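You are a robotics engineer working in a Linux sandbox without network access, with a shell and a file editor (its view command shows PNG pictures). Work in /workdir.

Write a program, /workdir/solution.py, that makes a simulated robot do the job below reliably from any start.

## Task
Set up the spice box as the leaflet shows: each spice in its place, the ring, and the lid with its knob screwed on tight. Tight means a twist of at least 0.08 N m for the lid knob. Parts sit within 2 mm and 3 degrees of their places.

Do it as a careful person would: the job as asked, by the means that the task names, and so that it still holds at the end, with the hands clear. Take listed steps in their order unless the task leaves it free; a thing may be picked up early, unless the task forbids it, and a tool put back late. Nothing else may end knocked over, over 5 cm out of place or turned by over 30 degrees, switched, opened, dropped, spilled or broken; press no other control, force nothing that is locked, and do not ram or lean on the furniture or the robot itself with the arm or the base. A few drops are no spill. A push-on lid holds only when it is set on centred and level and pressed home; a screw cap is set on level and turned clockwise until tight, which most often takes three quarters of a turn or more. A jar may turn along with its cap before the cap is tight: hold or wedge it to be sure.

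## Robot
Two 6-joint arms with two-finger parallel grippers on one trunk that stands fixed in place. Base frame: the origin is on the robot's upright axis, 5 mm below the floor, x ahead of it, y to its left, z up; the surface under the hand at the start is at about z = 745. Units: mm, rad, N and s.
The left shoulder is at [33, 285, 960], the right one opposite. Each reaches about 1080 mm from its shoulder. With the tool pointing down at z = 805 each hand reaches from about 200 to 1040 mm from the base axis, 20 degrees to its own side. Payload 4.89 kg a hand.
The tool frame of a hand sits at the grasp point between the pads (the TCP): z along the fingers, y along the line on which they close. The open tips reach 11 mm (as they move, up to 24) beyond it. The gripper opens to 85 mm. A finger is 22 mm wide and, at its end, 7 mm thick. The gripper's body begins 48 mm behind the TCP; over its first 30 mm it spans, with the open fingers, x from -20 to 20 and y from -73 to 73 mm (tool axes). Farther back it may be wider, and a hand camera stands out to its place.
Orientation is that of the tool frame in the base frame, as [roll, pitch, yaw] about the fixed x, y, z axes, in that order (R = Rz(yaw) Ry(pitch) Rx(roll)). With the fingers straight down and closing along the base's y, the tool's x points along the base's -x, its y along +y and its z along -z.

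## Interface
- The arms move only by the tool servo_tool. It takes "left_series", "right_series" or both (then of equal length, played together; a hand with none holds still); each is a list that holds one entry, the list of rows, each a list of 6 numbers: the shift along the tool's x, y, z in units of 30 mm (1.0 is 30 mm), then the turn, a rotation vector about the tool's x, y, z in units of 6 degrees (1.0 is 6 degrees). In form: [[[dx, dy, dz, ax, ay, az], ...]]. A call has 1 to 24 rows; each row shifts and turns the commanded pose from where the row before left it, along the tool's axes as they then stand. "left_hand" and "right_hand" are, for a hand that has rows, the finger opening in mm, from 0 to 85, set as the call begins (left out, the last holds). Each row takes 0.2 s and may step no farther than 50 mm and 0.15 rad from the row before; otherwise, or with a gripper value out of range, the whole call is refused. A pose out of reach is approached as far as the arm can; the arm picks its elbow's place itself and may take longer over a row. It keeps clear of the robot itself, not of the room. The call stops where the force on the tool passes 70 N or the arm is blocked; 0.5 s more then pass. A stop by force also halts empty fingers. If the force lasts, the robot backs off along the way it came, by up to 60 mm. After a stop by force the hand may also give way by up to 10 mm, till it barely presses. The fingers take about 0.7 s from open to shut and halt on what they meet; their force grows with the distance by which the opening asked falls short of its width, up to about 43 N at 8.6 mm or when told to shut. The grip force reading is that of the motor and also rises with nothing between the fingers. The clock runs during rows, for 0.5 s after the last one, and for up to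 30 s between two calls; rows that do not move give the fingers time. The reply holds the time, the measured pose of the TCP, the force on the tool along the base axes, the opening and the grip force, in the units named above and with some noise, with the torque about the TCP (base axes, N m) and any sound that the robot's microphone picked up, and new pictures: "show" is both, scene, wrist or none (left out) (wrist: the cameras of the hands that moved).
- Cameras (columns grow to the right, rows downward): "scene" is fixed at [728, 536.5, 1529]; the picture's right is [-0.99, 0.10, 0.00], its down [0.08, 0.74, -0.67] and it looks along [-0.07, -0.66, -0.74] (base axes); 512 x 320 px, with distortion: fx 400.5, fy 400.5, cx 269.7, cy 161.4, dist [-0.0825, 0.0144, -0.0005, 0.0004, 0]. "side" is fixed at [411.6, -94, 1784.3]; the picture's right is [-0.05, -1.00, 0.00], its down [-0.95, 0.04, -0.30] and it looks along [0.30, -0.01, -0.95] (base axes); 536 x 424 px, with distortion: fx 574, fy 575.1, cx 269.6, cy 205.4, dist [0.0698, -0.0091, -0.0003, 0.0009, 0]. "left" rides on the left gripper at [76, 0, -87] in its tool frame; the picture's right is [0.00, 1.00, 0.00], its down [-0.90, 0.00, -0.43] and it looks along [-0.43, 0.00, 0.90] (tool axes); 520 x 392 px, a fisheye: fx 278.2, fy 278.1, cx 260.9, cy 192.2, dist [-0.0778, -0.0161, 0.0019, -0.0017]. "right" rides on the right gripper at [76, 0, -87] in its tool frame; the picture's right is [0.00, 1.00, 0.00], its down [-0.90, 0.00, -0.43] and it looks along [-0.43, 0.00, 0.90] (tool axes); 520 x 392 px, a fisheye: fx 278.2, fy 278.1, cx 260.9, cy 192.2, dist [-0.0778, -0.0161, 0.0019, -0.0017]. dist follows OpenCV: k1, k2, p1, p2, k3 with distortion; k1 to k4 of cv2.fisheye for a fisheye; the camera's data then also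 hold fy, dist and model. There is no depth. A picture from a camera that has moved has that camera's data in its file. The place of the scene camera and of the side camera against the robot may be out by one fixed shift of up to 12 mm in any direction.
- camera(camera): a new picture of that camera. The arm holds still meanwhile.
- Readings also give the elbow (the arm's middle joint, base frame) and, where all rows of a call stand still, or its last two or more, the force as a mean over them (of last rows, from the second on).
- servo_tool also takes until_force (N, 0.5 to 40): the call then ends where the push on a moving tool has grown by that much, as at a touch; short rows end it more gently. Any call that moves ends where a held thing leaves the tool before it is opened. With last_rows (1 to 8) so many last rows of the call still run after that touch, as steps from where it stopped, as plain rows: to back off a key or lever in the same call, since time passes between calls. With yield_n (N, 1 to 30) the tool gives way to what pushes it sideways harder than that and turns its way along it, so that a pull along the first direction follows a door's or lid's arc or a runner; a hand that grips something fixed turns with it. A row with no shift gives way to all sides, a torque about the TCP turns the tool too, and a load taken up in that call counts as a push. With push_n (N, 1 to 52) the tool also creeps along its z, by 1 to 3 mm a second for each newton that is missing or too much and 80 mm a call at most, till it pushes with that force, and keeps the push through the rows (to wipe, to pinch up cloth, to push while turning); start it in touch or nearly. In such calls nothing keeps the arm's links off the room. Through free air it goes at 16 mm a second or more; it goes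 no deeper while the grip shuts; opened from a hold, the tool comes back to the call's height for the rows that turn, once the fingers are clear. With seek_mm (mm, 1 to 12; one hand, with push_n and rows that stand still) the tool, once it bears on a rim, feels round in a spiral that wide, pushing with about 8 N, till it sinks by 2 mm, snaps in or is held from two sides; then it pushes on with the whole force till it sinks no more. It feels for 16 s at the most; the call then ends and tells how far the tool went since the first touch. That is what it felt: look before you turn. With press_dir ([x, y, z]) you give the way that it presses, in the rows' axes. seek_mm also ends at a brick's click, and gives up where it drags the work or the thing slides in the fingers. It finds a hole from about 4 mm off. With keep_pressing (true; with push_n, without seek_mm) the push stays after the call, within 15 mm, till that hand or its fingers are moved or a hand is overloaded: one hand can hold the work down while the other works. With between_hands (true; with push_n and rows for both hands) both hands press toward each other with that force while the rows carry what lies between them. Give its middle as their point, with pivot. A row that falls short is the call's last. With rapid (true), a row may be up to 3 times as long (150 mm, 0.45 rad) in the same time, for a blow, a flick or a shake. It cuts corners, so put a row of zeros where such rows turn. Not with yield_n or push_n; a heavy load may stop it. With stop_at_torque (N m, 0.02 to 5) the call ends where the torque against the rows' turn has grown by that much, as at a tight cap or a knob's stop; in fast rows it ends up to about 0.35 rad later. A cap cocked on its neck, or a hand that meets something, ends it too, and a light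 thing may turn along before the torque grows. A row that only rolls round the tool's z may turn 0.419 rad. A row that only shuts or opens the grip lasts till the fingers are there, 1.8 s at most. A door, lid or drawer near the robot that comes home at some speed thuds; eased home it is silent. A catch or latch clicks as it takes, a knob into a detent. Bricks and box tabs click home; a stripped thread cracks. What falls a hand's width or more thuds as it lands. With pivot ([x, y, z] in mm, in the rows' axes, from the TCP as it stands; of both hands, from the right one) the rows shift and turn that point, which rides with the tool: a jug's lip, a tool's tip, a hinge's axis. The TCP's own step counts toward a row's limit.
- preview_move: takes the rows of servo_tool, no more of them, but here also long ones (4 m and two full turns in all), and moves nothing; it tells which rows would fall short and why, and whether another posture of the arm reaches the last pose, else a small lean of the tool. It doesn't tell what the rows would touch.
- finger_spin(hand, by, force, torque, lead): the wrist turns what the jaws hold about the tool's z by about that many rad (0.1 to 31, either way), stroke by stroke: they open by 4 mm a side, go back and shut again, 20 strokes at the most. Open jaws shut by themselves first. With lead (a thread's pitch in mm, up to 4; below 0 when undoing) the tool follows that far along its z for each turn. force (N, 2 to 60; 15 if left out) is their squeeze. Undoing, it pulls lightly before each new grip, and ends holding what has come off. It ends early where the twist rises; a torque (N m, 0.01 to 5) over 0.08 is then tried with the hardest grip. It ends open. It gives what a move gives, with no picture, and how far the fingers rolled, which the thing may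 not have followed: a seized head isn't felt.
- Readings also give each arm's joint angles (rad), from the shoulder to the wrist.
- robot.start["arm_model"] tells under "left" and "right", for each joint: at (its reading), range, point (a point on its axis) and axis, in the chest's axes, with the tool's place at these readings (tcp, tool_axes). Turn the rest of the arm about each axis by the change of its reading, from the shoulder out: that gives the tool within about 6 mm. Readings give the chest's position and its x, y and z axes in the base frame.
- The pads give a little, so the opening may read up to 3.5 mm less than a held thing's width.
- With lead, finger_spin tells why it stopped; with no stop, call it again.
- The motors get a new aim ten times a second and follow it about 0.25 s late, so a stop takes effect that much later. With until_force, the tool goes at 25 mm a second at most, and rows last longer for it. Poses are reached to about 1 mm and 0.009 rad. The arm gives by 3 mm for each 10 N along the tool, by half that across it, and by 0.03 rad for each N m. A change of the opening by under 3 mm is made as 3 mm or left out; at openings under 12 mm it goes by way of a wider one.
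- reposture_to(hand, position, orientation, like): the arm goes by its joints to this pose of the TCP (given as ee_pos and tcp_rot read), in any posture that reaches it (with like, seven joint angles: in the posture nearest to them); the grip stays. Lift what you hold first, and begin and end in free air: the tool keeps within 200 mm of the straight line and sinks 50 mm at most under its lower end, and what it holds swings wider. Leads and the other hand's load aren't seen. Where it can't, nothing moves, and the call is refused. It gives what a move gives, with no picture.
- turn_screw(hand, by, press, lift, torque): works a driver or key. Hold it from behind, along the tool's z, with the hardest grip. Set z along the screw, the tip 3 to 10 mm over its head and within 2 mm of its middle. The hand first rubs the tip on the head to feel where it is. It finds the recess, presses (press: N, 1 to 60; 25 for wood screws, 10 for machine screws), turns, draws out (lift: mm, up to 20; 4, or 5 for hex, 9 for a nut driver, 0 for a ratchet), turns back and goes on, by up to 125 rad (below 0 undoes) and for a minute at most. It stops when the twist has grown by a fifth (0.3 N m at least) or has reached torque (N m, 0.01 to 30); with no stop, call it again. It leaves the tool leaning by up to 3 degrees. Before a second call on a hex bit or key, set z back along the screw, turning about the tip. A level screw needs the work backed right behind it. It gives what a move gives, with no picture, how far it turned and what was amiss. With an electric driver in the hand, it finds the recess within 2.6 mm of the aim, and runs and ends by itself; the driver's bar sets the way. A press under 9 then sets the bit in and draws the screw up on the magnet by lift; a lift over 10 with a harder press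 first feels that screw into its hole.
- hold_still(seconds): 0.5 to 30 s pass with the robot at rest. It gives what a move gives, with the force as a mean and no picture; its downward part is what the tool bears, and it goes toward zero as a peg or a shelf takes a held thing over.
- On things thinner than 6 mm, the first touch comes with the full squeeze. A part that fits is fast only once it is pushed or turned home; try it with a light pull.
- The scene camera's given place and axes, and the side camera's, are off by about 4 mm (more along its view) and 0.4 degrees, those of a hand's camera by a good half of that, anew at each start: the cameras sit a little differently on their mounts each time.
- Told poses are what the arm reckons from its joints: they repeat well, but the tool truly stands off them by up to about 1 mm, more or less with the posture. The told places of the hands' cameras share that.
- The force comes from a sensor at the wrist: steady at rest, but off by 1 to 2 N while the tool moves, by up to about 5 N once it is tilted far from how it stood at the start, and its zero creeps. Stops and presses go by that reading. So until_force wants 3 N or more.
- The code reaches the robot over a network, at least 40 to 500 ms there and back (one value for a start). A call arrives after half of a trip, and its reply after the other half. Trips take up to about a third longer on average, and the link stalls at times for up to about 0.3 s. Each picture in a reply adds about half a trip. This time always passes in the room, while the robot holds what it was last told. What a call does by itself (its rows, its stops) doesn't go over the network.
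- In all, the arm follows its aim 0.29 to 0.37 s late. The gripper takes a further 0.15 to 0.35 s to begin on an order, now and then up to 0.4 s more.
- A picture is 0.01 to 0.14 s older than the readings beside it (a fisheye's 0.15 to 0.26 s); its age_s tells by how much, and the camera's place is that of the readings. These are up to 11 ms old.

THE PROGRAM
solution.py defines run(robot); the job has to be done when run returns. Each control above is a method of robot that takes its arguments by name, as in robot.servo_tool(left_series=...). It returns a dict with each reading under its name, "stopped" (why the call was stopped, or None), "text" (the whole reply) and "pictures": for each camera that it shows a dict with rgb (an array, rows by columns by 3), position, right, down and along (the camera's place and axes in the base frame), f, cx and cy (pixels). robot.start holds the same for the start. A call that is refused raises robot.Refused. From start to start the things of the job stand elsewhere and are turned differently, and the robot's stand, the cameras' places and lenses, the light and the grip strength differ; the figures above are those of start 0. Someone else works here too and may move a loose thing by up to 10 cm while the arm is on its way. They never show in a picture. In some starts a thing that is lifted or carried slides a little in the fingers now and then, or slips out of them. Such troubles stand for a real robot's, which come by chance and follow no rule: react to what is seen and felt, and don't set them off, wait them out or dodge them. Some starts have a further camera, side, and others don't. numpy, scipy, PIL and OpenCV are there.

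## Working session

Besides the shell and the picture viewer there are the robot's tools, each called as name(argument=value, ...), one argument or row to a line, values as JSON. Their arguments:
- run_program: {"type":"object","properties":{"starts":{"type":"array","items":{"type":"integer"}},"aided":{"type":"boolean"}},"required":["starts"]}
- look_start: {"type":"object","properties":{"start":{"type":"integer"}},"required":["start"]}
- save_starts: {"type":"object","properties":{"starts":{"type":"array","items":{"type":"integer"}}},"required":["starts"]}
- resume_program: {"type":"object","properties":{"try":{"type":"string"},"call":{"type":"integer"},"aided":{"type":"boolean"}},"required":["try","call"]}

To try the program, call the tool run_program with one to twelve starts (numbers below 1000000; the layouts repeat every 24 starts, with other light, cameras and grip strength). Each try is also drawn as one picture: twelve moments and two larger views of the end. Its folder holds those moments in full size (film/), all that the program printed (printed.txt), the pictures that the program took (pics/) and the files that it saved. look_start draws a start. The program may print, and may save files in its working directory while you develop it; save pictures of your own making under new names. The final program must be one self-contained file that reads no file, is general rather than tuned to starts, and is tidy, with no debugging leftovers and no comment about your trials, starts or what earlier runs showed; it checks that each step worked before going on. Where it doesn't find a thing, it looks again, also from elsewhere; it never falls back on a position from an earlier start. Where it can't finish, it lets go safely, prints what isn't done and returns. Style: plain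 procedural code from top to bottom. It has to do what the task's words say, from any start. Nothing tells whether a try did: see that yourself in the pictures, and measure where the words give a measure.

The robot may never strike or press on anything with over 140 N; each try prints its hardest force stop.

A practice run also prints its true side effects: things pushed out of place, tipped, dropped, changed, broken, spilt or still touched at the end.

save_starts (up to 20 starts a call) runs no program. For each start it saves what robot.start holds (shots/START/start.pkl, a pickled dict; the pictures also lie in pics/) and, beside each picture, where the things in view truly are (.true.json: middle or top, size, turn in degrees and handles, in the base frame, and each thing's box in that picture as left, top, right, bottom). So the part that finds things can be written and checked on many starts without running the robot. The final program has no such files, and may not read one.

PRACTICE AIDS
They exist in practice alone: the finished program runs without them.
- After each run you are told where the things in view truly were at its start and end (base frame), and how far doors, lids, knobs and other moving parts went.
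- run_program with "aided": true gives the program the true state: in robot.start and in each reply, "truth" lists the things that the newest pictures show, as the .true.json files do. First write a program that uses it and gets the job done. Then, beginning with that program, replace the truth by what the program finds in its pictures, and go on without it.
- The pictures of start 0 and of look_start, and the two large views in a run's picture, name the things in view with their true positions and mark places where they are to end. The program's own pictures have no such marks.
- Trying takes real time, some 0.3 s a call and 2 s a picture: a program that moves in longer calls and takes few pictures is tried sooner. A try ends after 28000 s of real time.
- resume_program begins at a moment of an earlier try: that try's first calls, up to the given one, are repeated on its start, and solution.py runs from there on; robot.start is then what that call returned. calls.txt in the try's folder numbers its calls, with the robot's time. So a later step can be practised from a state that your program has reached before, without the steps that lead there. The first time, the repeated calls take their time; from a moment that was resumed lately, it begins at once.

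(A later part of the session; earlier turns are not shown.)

run_program(
  starts=[101,102,103,104,105,106,107,108,109,110,111,112],
)

```text
start 101: the program ran to its end; ended at 495 s after 274 calls; force stops 0; side effects: none; picture: runs/033_start101/film.png
truly, at the start (base frame, mm): spice tin middle [688.0, -189.0, 772.0], turned -88.0 degrees; salt cup middle [829.0, 44.0, 765.0], turned -60.0 degrees; turmeric cup middle [853.0, -128.0, 765.0], turned 92.0 degrees; mustard cup middle [862.0, -383.0, 765.0], turned 92.0 degrees; chilli cup middle [879.0, 148.0, 765.0], turned -97.0 degrees; coriander cup middle [884.0, -474.0, 765.0], turned -78.0 degrees; cardamom cup middle [850.0, -43.0, 765.0], turned 92.0 degrees; clove cup middle [859.0, -298.0, 765.0], turned 92.0 degrees; sealing ring middle [636.0, 83.0, 752.0], turned 137.0 degrees; glazed lid middle [712.0, -502.0, 762.0], turned 3.0 degrees; lid knob middle [856.0, -213.0, 759.0], turned 92.0 degrees; napkin middle [763.0, 297.0, 761.0], its own corners [[889.0, 263.0, 736.0], [765.0, 285.0, 736.0], [702.0, 238.0, 736.0], [784.0, 400.0, 738.0]], 20% lying open; spice board middle [740.0, -187.0, 741.0], turned -88.0 degrees
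truly, at the end (base frame, mm): spice tin middle [689.0, -189.0, 772.0], turned -88.0 degrees; salt cup middle [689.0, -189.0, 769.0], turned -60.0 degrees; turmeric cup middle [752.0, -186.0, 769.0], turned 91.0 degrees; mustard cup middle [719.0, -132.0, 769.0], turned 152.0 degrees; chilli cup middle [655.0, -134.0, 769.0], turned 175.0 degrees; coriander cup middle [624.0, -191.0, 769.0], turned -77.0 degrees; cardamom cup middle [659.0, -245.0, 769.0], turned 153.0 degrees; clove cup middle [723.0, -243.0, 769.0], turned 32.0 degrees; sealing ring middle [689.0, -188.0, 797.0], turned 137.0 degrees; glazed lid middle [688.0, -189.0, 803.0], turned 5.0 degrees; lid knob middle [688.0, -189.0, 821.0], turned 94.0 degrees; pump cover middle [540.0, 500.0, 749.0], turned 93.0 degrees; bearing ring middle [625.0, 505.0, 741.0], turned 93.0 degrees; knurled nut middle [705.0, 509.0, 745.0], turned 93.0 degrees; spare sump middle [583.0, 713.0, 795.0], turned -87.0 degrees; napkin middle [763.0, 297.0, 761.0], its own corners [[889.0, 263.0, 736.0], [765.0, 285.0, 736.0], [702.0, 238.0, 736.0], [784.0, 400.0, 738.0]], 20% lying open
The knob is tight at 0.16 N m.
The spice box is set up.

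start 102: the program ran to its end; ended at 624 s after 298 calls; force stops 0; side effects: none; picture: runs/033_start102/film.png
truly, at the start (base frame, mm): spice tin middle [664.0, -138.0, 774.0], turned -96.0 degrees; salt cup middle [829.0, 66.0, 767.0], turned 159.0 degrees; turmeric cup middle [830.0, -112.0, 767.0], turned -155.0 degrees; mustard cup middle [809.0, -355.0, 767.0], turned 84.0 degrees; chilli cup middle [898.0, 167.0, 767.0], turned -111.0 degrees; coriander cup middle [831.0, -473.0, 767.0], turned 176.0 degrees; cardamom cup middle [845.0, -17.0, 767.0], turned 84.0 degrees; clove cup middle [818.0, -270.0, 767.0], turned 84.0 degrees; sealing ring middle [646.0, 99.0, 754.0], turned 82.0 degrees; glazed lid middle [620.0, -449.0, 765.0], turned -84.0 degrees; lid knob middle [796.0, -202.0, 762.0], turned 19.0 degrees; napkin middle [814.0, 337.0, 764.0], its own corners [[932.0, 283.0, 739.0], [813.0, 325.0, 739.0], [743.0, 289.0, 739.0], [851.0, 435.0, 741.0]], 20% lying open; spice board middle [716.0, -144.0, 743.0], turned -96.0 degrees
truly, at the end (base frame, mm): spice tin middle [665.0, -138.0, 774.0], turned -96.0 degrees; salt cup middle [665.0, -138.0, 771.0], turned 159.0 degrees; turmeric cup middle [728.0, -145.0, 771.0], turned -155.0 degrees; mustard cup middle [703.0, -86.0, 771.0], turned 144.0 degrees; chilli cup middle [638.0, -80.0, 771.0], turned 170.0 degrees; coriander cup middle [601.0, -132.0, 771.0], turned 176.0 degrees; cardamom cup middle [628.0, -190.0, 771.0], turned 143.0 degrees; clove cup middle [691.0, -197.0, 771.0], turned 23.0 degrees; sealing ring middle [665.0, -138.0, 799.0], turned 80.0 degrees; glazed lid middle [666.0, -139.0, 806.0], turned -82.0 degrees; lid knob middle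 [666.0, -139.0, 824.0], turned 21.0 degrees; pump cover middle [626.0, 574.0, 751.0], turned 84.0 degrees; bearing ring middle [711.0, 565.0, 743.0], turned 84.0 degrees
The cardamom has slipped out of the fingers.
The knob is tight at 0.39 N m.
The spice box is set up.

start 103: the program ran to its end; ended at 617 s after 341 calls; force stops 0; side effects: none; picture: runs/033_start103/film.png
truly, at the start (base frame, mm): spice tin middle [670.0, -150.0, 782.0], turned -101.0 degrees; salt cup middle [876.0, 40.0, 775.0], turned 79.0 degrees; turmeric cup middle [845.0, -127.0, 775.0], turned 79.0 degrees; mustard cup middle [798.0, -377.0, 775.0], turned 79.0 degrees; chilli cup middle [892.0, 124.0, 775.0], turned 79.0 degrees; coriander cup middle [804.0, -477.0, 775.0], turned -140.0 degrees; cardamom cup middle [861.0, -43.0, 775.0], turned 79.0 degrees; clove cup middle [813.0, -294.0, 775.0], turned 79.0 degrees; sealing ring middle [697.0, 133.0, 762.0], turned 173.0 degrees; glazed lid middle [607.0, -426.0, 772.0], turned 3.0 degrees; lid knob middle [798.0, -201.0, 769.0], turned -16.0 degrees; napkin middle [858.0, 312.0, 771.0], its own corners [[971.0, 249.0, 746.0], [856.0, 300.0, 746.0], [783.0, 270.0, 746.0], [902.0, 407.0, 748.0]], 20% lying open; spice board middle [721.0, -160.0, 751.0], turned -101.0 degrees; pump cover middle [689.0, 563.0, 759.0], turned 79.0 degrees; bearing ring middle [773.0, 547.0, 751.0], turned 79.0 degrees; pump impeller middle [606.0, 578.0, 762.0], turned 99.0 degrees
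truly, at the end (base frame, mm): spice tin middle [671.0, -150.0, 782.0], turned -101.0 degrees; salt cup middle [671.0, -150.0, 779.0], turned 31.0 degrees; turmeric cup middle [734.0, -161.0, 779.0], turned 79.0 degrees; mustard cup middle [713.0, -102.0, 779.0], turned 136.0 degrees; chilli cup middle [650.0, -89.0, 779.0], turned 2.0 degrees; coriander cup middle [609.0, -138.0, 779.0], turned -140.0 degrees; cardamom cup middle [630.0, -199.0, 779.0], turned 139.0 degrees; clove cup middle [693.0, -211.0, 779.0], turned 20.0 degrees; sealing ring middle [671.0, -150.0, 807.0], turned 173.0 degrees; glazed lid middle [672.0, -151.0, 813.0], turned 29.0 degrees; lid knob middle [672.0, -151.0, 831.0], turned 13.0 degrees; pump cover middle [689.0, 563.0, 759.0], turned 79.0 degrees
The fingers have missed the mustard.
The knob is tight at 0.23 N m.
The spice box is set up.

start 104: the program ran to its end; ended at 581 s after 327 calls; force stops 0; side effects: none; picture: runs/033_start104/film.png
truly, at the start (base frame, mm): spice tin middle [732.0, -168.0, 770.0], turned -88.0 degrees; salt cup middle [889.0, 64.0, 763.0], turned 92.0 degrees; turmeric cup middle [896.0, -106.0, 763.0], turned 92.0 degrees; mustard cup middle [907.0, -361.0, 763.0], turned 92.0 degrees; chilli cup middle [870.0, 167.0, 763.0], turned 56.0 degrees; coriander cup middle [971.0, -446.0, 760.0], turned -93.0 degrees; cardamom cup middle [879.0, -29.0, 763.0], turned 157.0 degrees; clove cup middle [903.0, -276.0, 763.0], turned 92.0 degrees; sealing ring middle [709.0, 122.0, 750.0], turned 178.0 degrees; glazed lid middle [742.0, -408.0, 760.0], turned 92.0 degrees; lid knob middle [887.0, -169.0, 757.0], turned 89.0 degrees; spice board middle [783.0, -166.0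, 739.0], turned -88.0 degrees; napkin middle [829.0, 328.0, 759.0], its own corners [[953.0, 288.0, 734.0], [830.0, 316.0, 734.0], [765.0, 271.0, 734.0], [854.0, 429.0, 736.0]], 20% lying open; spice box leaflet middle [1045.0, -155.0, 867.0], turned -88.0 degrees; pump cover middle [614.0, 539.0, 747.0], turned 91.0 degrees; bearing ring middle [699.0, 541.0, 739.0], turned 91.0 degrees
truly, at the end (base frame, mm): spice tin middle [733.0, -168.0, 770.0], turned -88.0 degrees; salt cup middle [733.0, -167.0, 767.0], turned 36.0 degrees; turmeric cup middle [796.0, -165.0, 767.0], turned 52.0 degrees; mustard cup middle [763.0, -111.0, 767.0], turned 152.0 degrees; chilli cup middle [698.0, -114.0, 767.0], turned 0.0 degrees; coriander cup middle [669.0, -170.0, 767.0], turned -168.0 degrees; cardamom cup middle [703.0, -224.0, 767.0], turned -142.0 degrees; clove cup middle [768.0, -222.0, 767.0], turned 33.0 degrees; sealing ring middle [733.0, -168.0, 795.0], turned -179.0 degrees; glazed lid middle [734.0, -168.0, 801.0], turned 97.0 degrees; lid knob middle [734.0, -168.0, 819.0], turned 93.0 degrees; pump cover middle [614.0, 539.0, 747.0], turned 91.0 degrees; bearing ring middle [699.0, 541.0, 739.0], turned 91.0 degrees
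The fingers have missed the chilli.
The knob is tight at 0.14 N m.
The spice box is set up.

start 105: the program ran to its end; ended at 553 s after 288 calls; force stops 0; side effects: none; picture: runs/033_start105/film.png
truly, at the start (base frame, mm): spice tin middle [673.0, -282.0, 769.0], turned -96.0 degrees; salt cup middle [864.0, -77.0, 762.0], turned 84.0 degrees; turmeric cup middle [845.0, -246.0, 762.0], turned 84.0 degrees; mustard cup middle [816.0, -499.0, 762.0], turned 84.0 degrees; chilli cup middle [873.0, 8.0, 762.0], turned 84.0 degrees; coriander cup middle [868.0, -607.0, 758.0], turned 12.0 degrees; cardamom cup middle [854.0, -161.0, 762.0], turned 84.0 degrees; clove cup middle [826.0, -415.0, 762.0], turned 84.0 degrees; sealing ring middle [654.0, -21.0, 749.0], turned 165.0 degrees; glazed lid middle [633.0, -549.0, 759.0], turned -103.0 degrees; lid knob middle [835.0, -330.0, 756.0], turned 84.0 degrees; napkin middle [826.0, 193.0, 758.0], its own corners [[943.0, 138.0, 733.0], [825.0, 181.0, 733.0], [755.0, 145.0, 733.0], [863.0, 291.0, 735.0]], 20% lying open; pump cover middle [639.0, 431.0, 746.0], turned 84.0 degrees; bearing ring middle [724.0, 421.0, 738.0], turned 84.0 degrees; knurled nut middle [803.0, 412.0, 742.0], turned 84.0 degrees; pump impeller middle [555.0, 440.0, 749.0], turned 104.0 degrees
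truly, at the end (base frame, mm): spice tin middle [673.0, -281.0, 769.0], turned -97.0 degrees; salt cup middle [673.0, -281.0, 766.0], turned 84.0 degrees; turmeric cup middle [737.0, -288.0, 766.0], turned 83.0 degrees; mustard cup middle [711.0, -230.0, 766.0], turned 144.0 degrees; chilli cup middle [647.0, -222.0, 766.0], turned -69.0 degrees; coriander cup middle [609.0, -275.0, 766.0], turned -63.0 degrees; cardamom cup middle [636.0, -333.0, 766.0], turned 144.0 degrees; clove cup middle [699.0, -341.0, 766.0], turned 24.0 degrees; sealing ring middle [673.0, -281.0, 794.0], turned 163.0 degrees; glazed lid middle [673.0, -282.0, 800.0], turned -107.0 degrees; lid knob middle [673.0, -282.0, 818.0], turned 83.0 degrees; pump impeller middle [555.0, 440.0, 749.0], turned 104.0 degrees; pump cover middle [639.0, 431.0, 746.0], turned 84.0 degrees; spray arm middle [578.0, 639.0, 741.0], turned -96.0 degrees; bearing ring middle [724.0, 421.0, 738.0], turned 84.0 degrees; spice board middle [724.0, -287.0, 738.0], turned -96.0 degrees
The knob is tight at 0.16 N m.
The spice box is set up.

start 106: the program ran to its end; ended at 564 s after 305 calls; force stops 0; side effects: none; picture: runs/033_start106/film.png
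truly, at the start (base frame, mm): spice tin middle [678.0, -89.0, 776.0], turned -90.0 degrees; salt cup middle [847.0, 135.0, 769.0], turned 90.0 degrees; turmeric cup middle [846.0, -35.0, 769.0], turned 90.0 degrees; mustard cup middle [844.0, -290.0, 769.0], turned 90.0 degrees; chilli cup middle [848.0, 220.0, 769.0], turned 90.0 degrees; coriander cup middle [878.0, -418.0, 769.0], turned 109.0 degrees; cardamom cup middle [847.0, 50.0, 769.0], turned 90.0 degrees; clove cup middle [830.0, -177.0, 769.0], turned -173.0 degrees; sealing ring middle [657.0, 188.0, 756.0], turned 37.0 degrees; glazed lid middle [676.0, -354.0, 767.0], turned 89.0 degrees; lid knob middle [824.0, -107.0, 764.0], turned -80.0 degrees; napkin middle [781.0, 399.0, 766.0], its own corners [[904.0, 357.0, 741.0], [782.0, 387.0, 741.0], [715.0, 344.0, 741.0], [808.0, 501.0, 743.0]], 20% lying open; spice board middle [730.0, -89.0, 745.0], turned -90.0 degrees; bearing ring middle [656.0, 615.0, 745.0], turned 90.0 degrees; knurled nut middle [736.0, 615.0, 750.0], turned 90.0 degrees; pump cover middle [571.0, 616.0, 753.0], turned 90.0 degrees
truly, at the end (base frame, mm): spice tin middle [679.0, -88.0, 776.0], turned -91.0 degrees; salt cup middle [680.0, -88.0, 773.0], turned 39.0 degrees; turmeric cup middle [744.0, -89.0, 773.0], turned 89.0 degrees; mustard cup middle [712.0, -33.0, 773.0], turned 150.0 degrees; chilli cup middle [648.0, -33.0, 773.0], turned -59.0 degrees; coriander cup middle [615.0, -88.0, 773.0], turned 109.0 degrees; cardamom cup middle [647.0, -143.0, 773.0], turned -169.0 degrees; clove cup middle [711.0, -144.0, 773.0], turned 148.0 degrees; sealing ring middle [680.0, -88.0, 801.0], turned 37.0 degrees; glazed lid middle [680.0, -89.0, 808.0], turned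 85.0 degrees; lid knob middle [680.0, -89.0, 826.0], turned -83.0 degrees; pump impeller middle [486.0, 617.0, 756.0], turned 110.0 degrees; pump cover middle [571.0, 616.0, 753.0], turned 90.0 degrees; bearing ring middle [656.0, 615.0, 745.0], turned 90.0 degrees; napkin middle [781.0, 399.0, 766.0], its own corners [[904.0, 357.0, 741.0], [782.0, 387.0, 741.0], [715.0, 344.0, 741.0], [808.0, 501.0, 743.0]], 20% lying open
The knob is tight at 0.16 N m.
The spice box is set up.

start 107: the program ran to its end; ended at 506 s after 274 calls; force stops 0; side effects: none; picture: runs/033_start107/film.png
truly, at the start (base frame, mm): spice tin middle [631.0, -202.0, 780.0], turned -98.0 degrees; salt cup middle [829.0, -4.0, 773.0], turned 82.0 degrees; turmeric cup middle [805.0, -172.0, 773.0], turned 82.0 degrees; mustard cup middle [767.0, -424.0, 773.0], turned 82.0 degrees; chilli cup middle [855.0, 60.0, 773.0], turned 177.0 degrees; coriander cup middle [770.0, -524.0, 773.0], turned -31.0 degrees; cardamom cup middle [817.0, -88.0, 773.0], turned 82.0 degrees; clove cup middle [781.0, -353.0, 773.0], turned 67.0 degrees; sealing ring middle [669.0, 103.0, 760.0], turned -97.0 degrees; glazed lid middle [596.0, -439.0, 771.0], turned 82.0 degrees; lid knob middle [753.0, -278.0, 768.0], turned -32.0 degrees; napkin middle [793.0, 253.0, 770.0], its own corners [[910.0, 196.0, 745.0], [793.0, 241.0, 745.0], [721.0, 207.0, 745.0], [833.0, 350.0, 747.0]], 20% lying open; spice board middle [683.0, -210.0, 749.0], turned -98.0 degrees; pump cover middle [613.0, 495.0, 757.0], turned 82.0 degrees; bearing ring middle [697.0, 484.0, 749.0], turned 82.0 degrees; knurled nut middle [776.0, 473.0, 754.0], turned 82.0 degrees
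truly, at the end (base frame, mm): spice tin middle [632.0, -202.0, 780.0], turned -98.0 degrees; salt cup middle [632.0, -201.0, 777.0], turned 82.0 degrees; turmeric cup middle [695.0, -211.0, 777.0], turned 81.0 degrees; mustard cup middle [672.0, -152.0, 777.0], turned 92.0 degrees; chilli cup middle [609.0, -143.0, 777.0], turned 67.0 degrees; coriander cup middle [568.0, -192.0, 777.0], turned -31.0 degrees; cardamom cup middle [593.0, -252.0, 777.0], turned 142.0 degrees; clove cup middle [656.0, -261.0, 777.0], turned 7.0 degrees; sealing ring middle [632.0, -202.0, 805.0], turned -98.0 degrees; glazed lid middle [633.0, -201.0, 812.0], turned 85.0 degrees; lid knob middle [633.0, -201.0, 830.0], turned -28.0 degrees; pump impeller middle [529.0, 507.0, 760.0], turned 102.0 degrees; pump cover middle [613.0, 495.0, 757.0], turned 82.0 degrees; bearing ring middle [697.0, 484.0, 749.0], turned 82.0 degrees; spray arm middle [556.0, 705.0, 752.0], turned -98.0 degrees; spice board middle [683.0, -209.0, 749.0], turned -98.0 degrees
The knob is tight at 0.27 N m.
The spice box is set up.

start 108: the program ran to its end; ended at 532 s after 290 calls; force stops 0; side effects: none; picture: runs/033_start108/film.png
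truly, at the start (base frame, mm): spice tin middle [684.0, -188.0, 782.0], turned -101.0 degrees; salt cup middle [891.0, 1.0, 775.0], turned 79.0 degrees; turmeric cup middle [837.0, -188.0, 775.0], turned 169.0 degrees; mustard cup middle [810.0, -416.0, 775.0], turned 79.0 degrees; chilli cup middle [947.0, 89.0, 775.0], turned -138.0 degrees; coriander cup middle [841.0, -509.0, 775.0], turned 11.0 degrees; cardamom cup middle [875.0, -82.0, 775.0], turned 79.0 degrees; clove cup middle [826.0, -333.0, 775.0], turned 79.0 degrees; sealing ring middle [733.0, 93.0, 762.0], turned -176.0 degrees; glazed lid middle [639.0, -424.0, 773.0], turned 79.0 degrees; lid knob middle [856.0, -250.0, 770.0], turned -108.0 degrees; spice board middle [735.0, -198.0, 751.0], turned -101.0 degrees
truly, at the end (base frame, mm): spice tin middle [685.0, -188.0, 782.0], turned -101.0 degrees; salt cup middle [685.0, -189.0, 779.0], turned 133.0 degrees; turmeric cup middle [747.0, -200.0, 779.0], turned 179.0 degrees; mustard cup middle [727.0, -140.0, 779.0], turned 139.0 degrees; chilli cup middle [663.0, -128.0, 779.0], turned -142.0 degrees; coriander cup middle [621.0, -176.0, 779.0], turned -19.0 degrees; cardamom cup middle [643.0, -236.0, 779.0], turned 99.0 degrees; clove cup middle [706.0, -249.0, 779.0], turned 19.0 degrees; sealing ring middle [685.0, -188.0, 807.0], turned -176.0 degrees; glazed lid middle [685.0, -188.0, 814.0], turned 83.0 degrees; lid knob middle [685.0, -188.0, 832.0], turned -104.0 degrees; pump impeller middle [610.0, 535.0, 762.0], turned 100.0 degrees; pump cover middle [694.0, 521.0, 759.0], turned 80.0 degrees
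The knob is tight at 0.30 N m.
The spice box is set up.

start 109: the program ran to its end; ended at 701 s after 360 calls; force stops 0; side effects: none; picture: runs/033_start109/film.png
truly, at the start (base frame, mm): spice tin middle [694.0, -28.0, 780.0], turned -80.0 degrees; salt cup middle [801.0, 216.0, 773.0], turned -77.0 degrees; turmeric cup middle [828.0, 61.0, 773.0], turned -104.0 degrees; mustard cup middle [894.0, -195.0, 773.0], turned 100.0 degrees; chilli cup middle [803.0, 307.0, 773.0], turned 100.0 degrees; coriander cup middle [977.0, -306.0, 770.0], turned -89.0 degrees; cardamom cup middle [833.0, 140.0, 773.0], turned 100.0 degrees; clove cup middle [879.0, -111.0, 773.0], turned 100.0 degrees; sealing ring middle [651.0, 209.0, 760.0], turned 100.0 degrees; glazed lid middle [737.0, -264.0, 771.0], turned 100.0 degrees; lid knob middle [847.0, -50.0, 768.0], turned 113.0 degrees; spice board middle [745.0, -18.0, 749.0], turned -80.0 degrees; napkin middle [716.0, 470.0, 770.0], its own corners [[844.0, 449.0, 745.0], [719.0, 459.0, 745.0], [660.0, 405.0, 745.0], [726.0, 575.0, 747.0]], 20% lying open
truly, at the end (base frame, mm): spice tin middle [694.0, -27.0, 780.0], turned -80.0 degrees; salt cup middle [695.0, -27.0, 777.0], turned -127.0 degrees; turmeric cup middle [757.0, -15.0, 777.0], turned 177.0 degrees; mustard cup middle [716.0, 33.0, 777.0], turned 160.0 degrees; chilli cup middle [652.0, 21.0, 777.0], turned -61.0 degrees; coriander cup middle [632.0, -39.0, 777.0], turned -24.0 degrees; cardamom cup middle [673.0, -87.0, 777.0], turned 101.0 degrees; clove cup middle [736.0, -76.0, 777.0], turned 40.0 degrees; sealing ring middle [694.0, -27.0, 805.0], turned 97.0 degrees; glazed lid middle [695.0, -28.0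, 812.0], turned 100.0 degrees; lid knob middle [695.0, -28.0, 830.0], turned 113.0 degrees; napkin middle [716.0, 470.0, 770.0], its own corners [[844.0, 449.0, 745.0], [719.0, 459.0, 745.0], [660.0, 405.0, 745.0], [726.0, 575.0, 747.0]], 20% lying open
The clove has slipped out of the fingers.
The knob is tight at 0.16 N m.
The spice box is set up.

start 110: the program ran to its end; ended at 634 s after 287 calls; force stops 0; side effects: none; picture: runs/033_start110/film.png
truly, at the start (base frame, mm): spice tin middle [658.0, -107.0, 785.0], turned -86.0 degrees; salt cup middle [795.0, 125.0, 778.0], turned -118.0 degrees; turmeric cup middle [820.0, -40.0, 778.0], turned 94.0 degrees; mustard cup middle [839.0, -294.0, 778.0], turned 94.0 degrees; chilli cup middle [802.0, 215.0, 778.0], turned 94.0 degrees; coriander cup middle [839.0, -408.0, 778.0], turned 97.0 degrees; cardamom cup middle [814.0, 45.0, 778.0], turned 94.0 degrees; clove cup middle [672.0, -256.0, 778.0], turned -25.0 degrees; sealing ring middle [640.0, 133.0, 765.0], turned 94.0 degrees; glazed lid middle [675.0, -424.0, 776.0], turned 91.0 degrees; lid knob middle [827.0, -125.0, 773.0], turned 94.0 degrees; spice board middle [710.0, -103.0, 754.0], turned -86.0 degrees; napkin middle [721.0, 388.0, 774.0], its own corners [[847.0, 356.0, 750.0], [723.0, 376.0, 750.0], [660.0, 328.0, 750.0], [740.0, 491.0, 752.0]], 20% lying open; spice box leaflet middle [970.0, -84.0, 882.0], turned -86.0 degrees
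truly, at the end (base frame, mm): spice tin middle [659.0, -106.0, 785.0], turned -86.0 degrees; salt cup middle [659.0, -106.0, 782.0], turned 8.0 degrees; turmeric cup middle [723.0, -103.0, 782.0], turned 94.0 degrees; mustard cup middle [687.0, -49.0, 782.0], turned 154.0 degrees; chilli cup middle [622.0, -54.0, 782.0], turned 35.0 degrees; coriander cup middle [594.0, -111.0, 782.0], turned 97.0 degrees; cardamom cup middle [631.0, -164.0, 782.0], turned 155.0 degrees; clove cup middle [695.0, -159.0, 782.0], turned -55.0 degrees; sealing ring middle [659.0, -106.0, 810.0], turned 91.0 degrees; glazed lid middle [660.0, -107.0, 817.0], turned 92.0 degrees; lid knob middle [660.0, -107.0, 835.0], turned 97.0 degrees; pump cover middle [494.0, 587.0, 762.0], turned 94.0 degrees; pump impeller middle [409.0, 581.0, 765.0], turned 114.0 degrees; bearing ring middle [579.0, 593.0, 754.0], turned 94.0 degrees; napkin middle [721.0, 388.0, 774.0], its own corners [[847.0, 356.0, 750.0], [723.0, 376.0, 750.0], [660.0, 328.0, 750.0], [740.0, 491.0, 752.0]], 20% lying open; knurled nut middle [659.0, 599.0, 759.0], turned 94.0 degrees
The knob is tight at 0.15 N m.
The spice box is set up.

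start 111: the program ran to its end; ended at 546 s after 304 calls; force stops 0; side effects: none; picture: runs/033_start111/film.png
truly, at the start (base frame, mm): spice tin middle [684.0, -144.0, 777.0], turned -92.0 degrees; salt cup middle [861.0, 74.0, 770.0], turned 88.0 degrees; turmeric cup middle [837.0, -91.0, 770.0], turned -138.0 degrees; mustard cup middle [843.0, -351.0, 770.0], turned 88.0 degrees; chilli cup middle [840.0, 168.0, 770.0], turned -2.0 degrees; coriander cup middle [901.0, -465.0, 766.0], turned 180.0 degrees; cardamom cup middle [857.0, -11.0, 770.0], turned 88.0 degrees; clove cup middle [846.0, -266.0, 770.0], turned 88.0 degrees; sealing ring middle [695.0, 96.0, 757.0], turned 88.0 degrees; glazed lid middle [674.0, -384.0, 767.0], turned 88.0 degrees; lid knob middle [823.0, -181.0, 764.0], turned 113.0 degrees; spice board middle [736.0, -146.0, 746.0], turned -92.0 degrees; napkin middle [804.0, 340.0, 766.0], its own corners [[925.0, 293.0, 741.0], [804.0, 328.0, 741.0], [736.0, 287.0, 741.0], [834.0, 440.0, 743.0]], 20% lying open
truly, at the end (base frame, mm): spice tin middle [685.0, -144.0, 777.0], turned -92.0 degrees; salt cup middle [685.0, -144.0, 774.0], turned 34.0 degrees; turmeric cup middle [748.0, -147.0, 774.0], turned -159.0 degrees; mustard cup middle [720.0, -90.0, 774.0], turned 147.0 degrees; chilli cup middle [655.0, -87.0, 774.0], turned -15.0 degrees; coriander cup middle [620.0, -142.0, 774.0], turned -110.0 degrees; cardamom cup middle [651.0, -199.0, 774.0], turned 149.0 degrees; clove cup middle [715.0, -200.0, 774.0], turned 28.0 degrees; sealing ring middle [685.0, -144.0, 802.0], turned 87.0 degrees; glazed lid middle [686.0, -144.0, 808.0], turned 90.0 degrees; lid knob middle [686.0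, -144.0, 826.0], turned 115.0 degrees; pump impeller middle [516.0, 568.0, 757.0], turned 108.0 degrees; pump cover middle [601.0, 564.0, 754.0], turned 88.0 degrees; bearing ring middle [686.0, 560.0, 746.0], turned 88.0 degrees
The knob is tight at 0.34 N m.
The spice box is set up.

start 112: the program ran to its end; ended at 517 s after 289 calls; force stops 0; side effects: none; picture: runs/033_start112/film.png
truly, at the start (base frame, mm): spice tin middle [674.0, -134.0, 780.0], turned -87.0 degrees; salt cup middle [830.0, 99.0, 773.0], turned 93.0 degrees; turmeric cup middle [838.0, -71.0, 773.0], turned 93.0 degrees; mustard cup middle [850.0, -326.0, 773.0], turned 93.0 degrees; chilli cup middle [770.0, 189.0, 773.0], turned -115.0 degrees; coriander cup middle [854.0, -411.0, 773.0], turned 93.0 degrees; cardamom cup middle [834.0, 14.0, 773.0], turned 93.0 degrees; clove cup middle [846.0, -241.0, 773.0], turned 93.0 degrees; sealing ring middle [624.0, 88.0, 760.0], turned -175.0 degrees; glazed lid middle [676.0, -392.0, 770.0], turned -87.0 degrees; lid knob middle [842.0, -156.0, 767.0], turned 93.0 degrees; napkin middle [749.0, 359.0, 769.0], its own corners [[875.0, 324.0, 744.0], [751.0, 347.0, 744.0], [687.0, 301.0, 744.0], [771.0, 462.0, 746.0]], 20% lying open; spice board middle [726.0, -131.0, 749.0], turned -87.0 degrees; spice box leaflet middle [987.0, -119.0, 876.0], turned -87.0 degrees; pump cover middle [528.0, 564.0, 757.0], turned 93.0 degrees
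truly, at the end (base frame, mm): spice tin middle [675.0, -133.0, 780.0], turned -87.0 degrees; salt cup middle [675.0, -133.0, 777.0], turned 64.0 degrees; turmeric cup middle [739.0, -130.0, 777.0], turned 92.0 degrees; mustard cup middle [705.0, -77.0, 777.0], turned 153.0 degrees; chilli cup middle [640.0, -80.0, 777.0], turned -178.0 degrees; coriander cup middle [611.0, -137.0, 777.0], turned 93.0 degrees; cardamom cup middle [646.0, -190.0, 777.0], turned 154.0 degrees; clove cup middle [710.0, -187.0, 777.0], turned 33.0 degrees; sealing ring middle [676.0, -133.0, 805.0], turned 175.0 degrees; glazed lid middle [676.0, -134.0, 811.0], turned -94.0 degrees; lid knob middle [676.0, -134.0, 829.0], turned 88.0 degrees; knurled nut middle [693.0, 572.0, 753.0], turned 93.0 degrees; napkin middle [749.0, 359.0, 769.0], its own corners [[875.0, 324.0, 744.0], [751.0, 347.0, 744.0], [687.0, 301.0, 744.0], [771.0, 462.0, 746.0]], 20% lying open
The knob is tight at 0.15 N m.
The spice box is set up.
```

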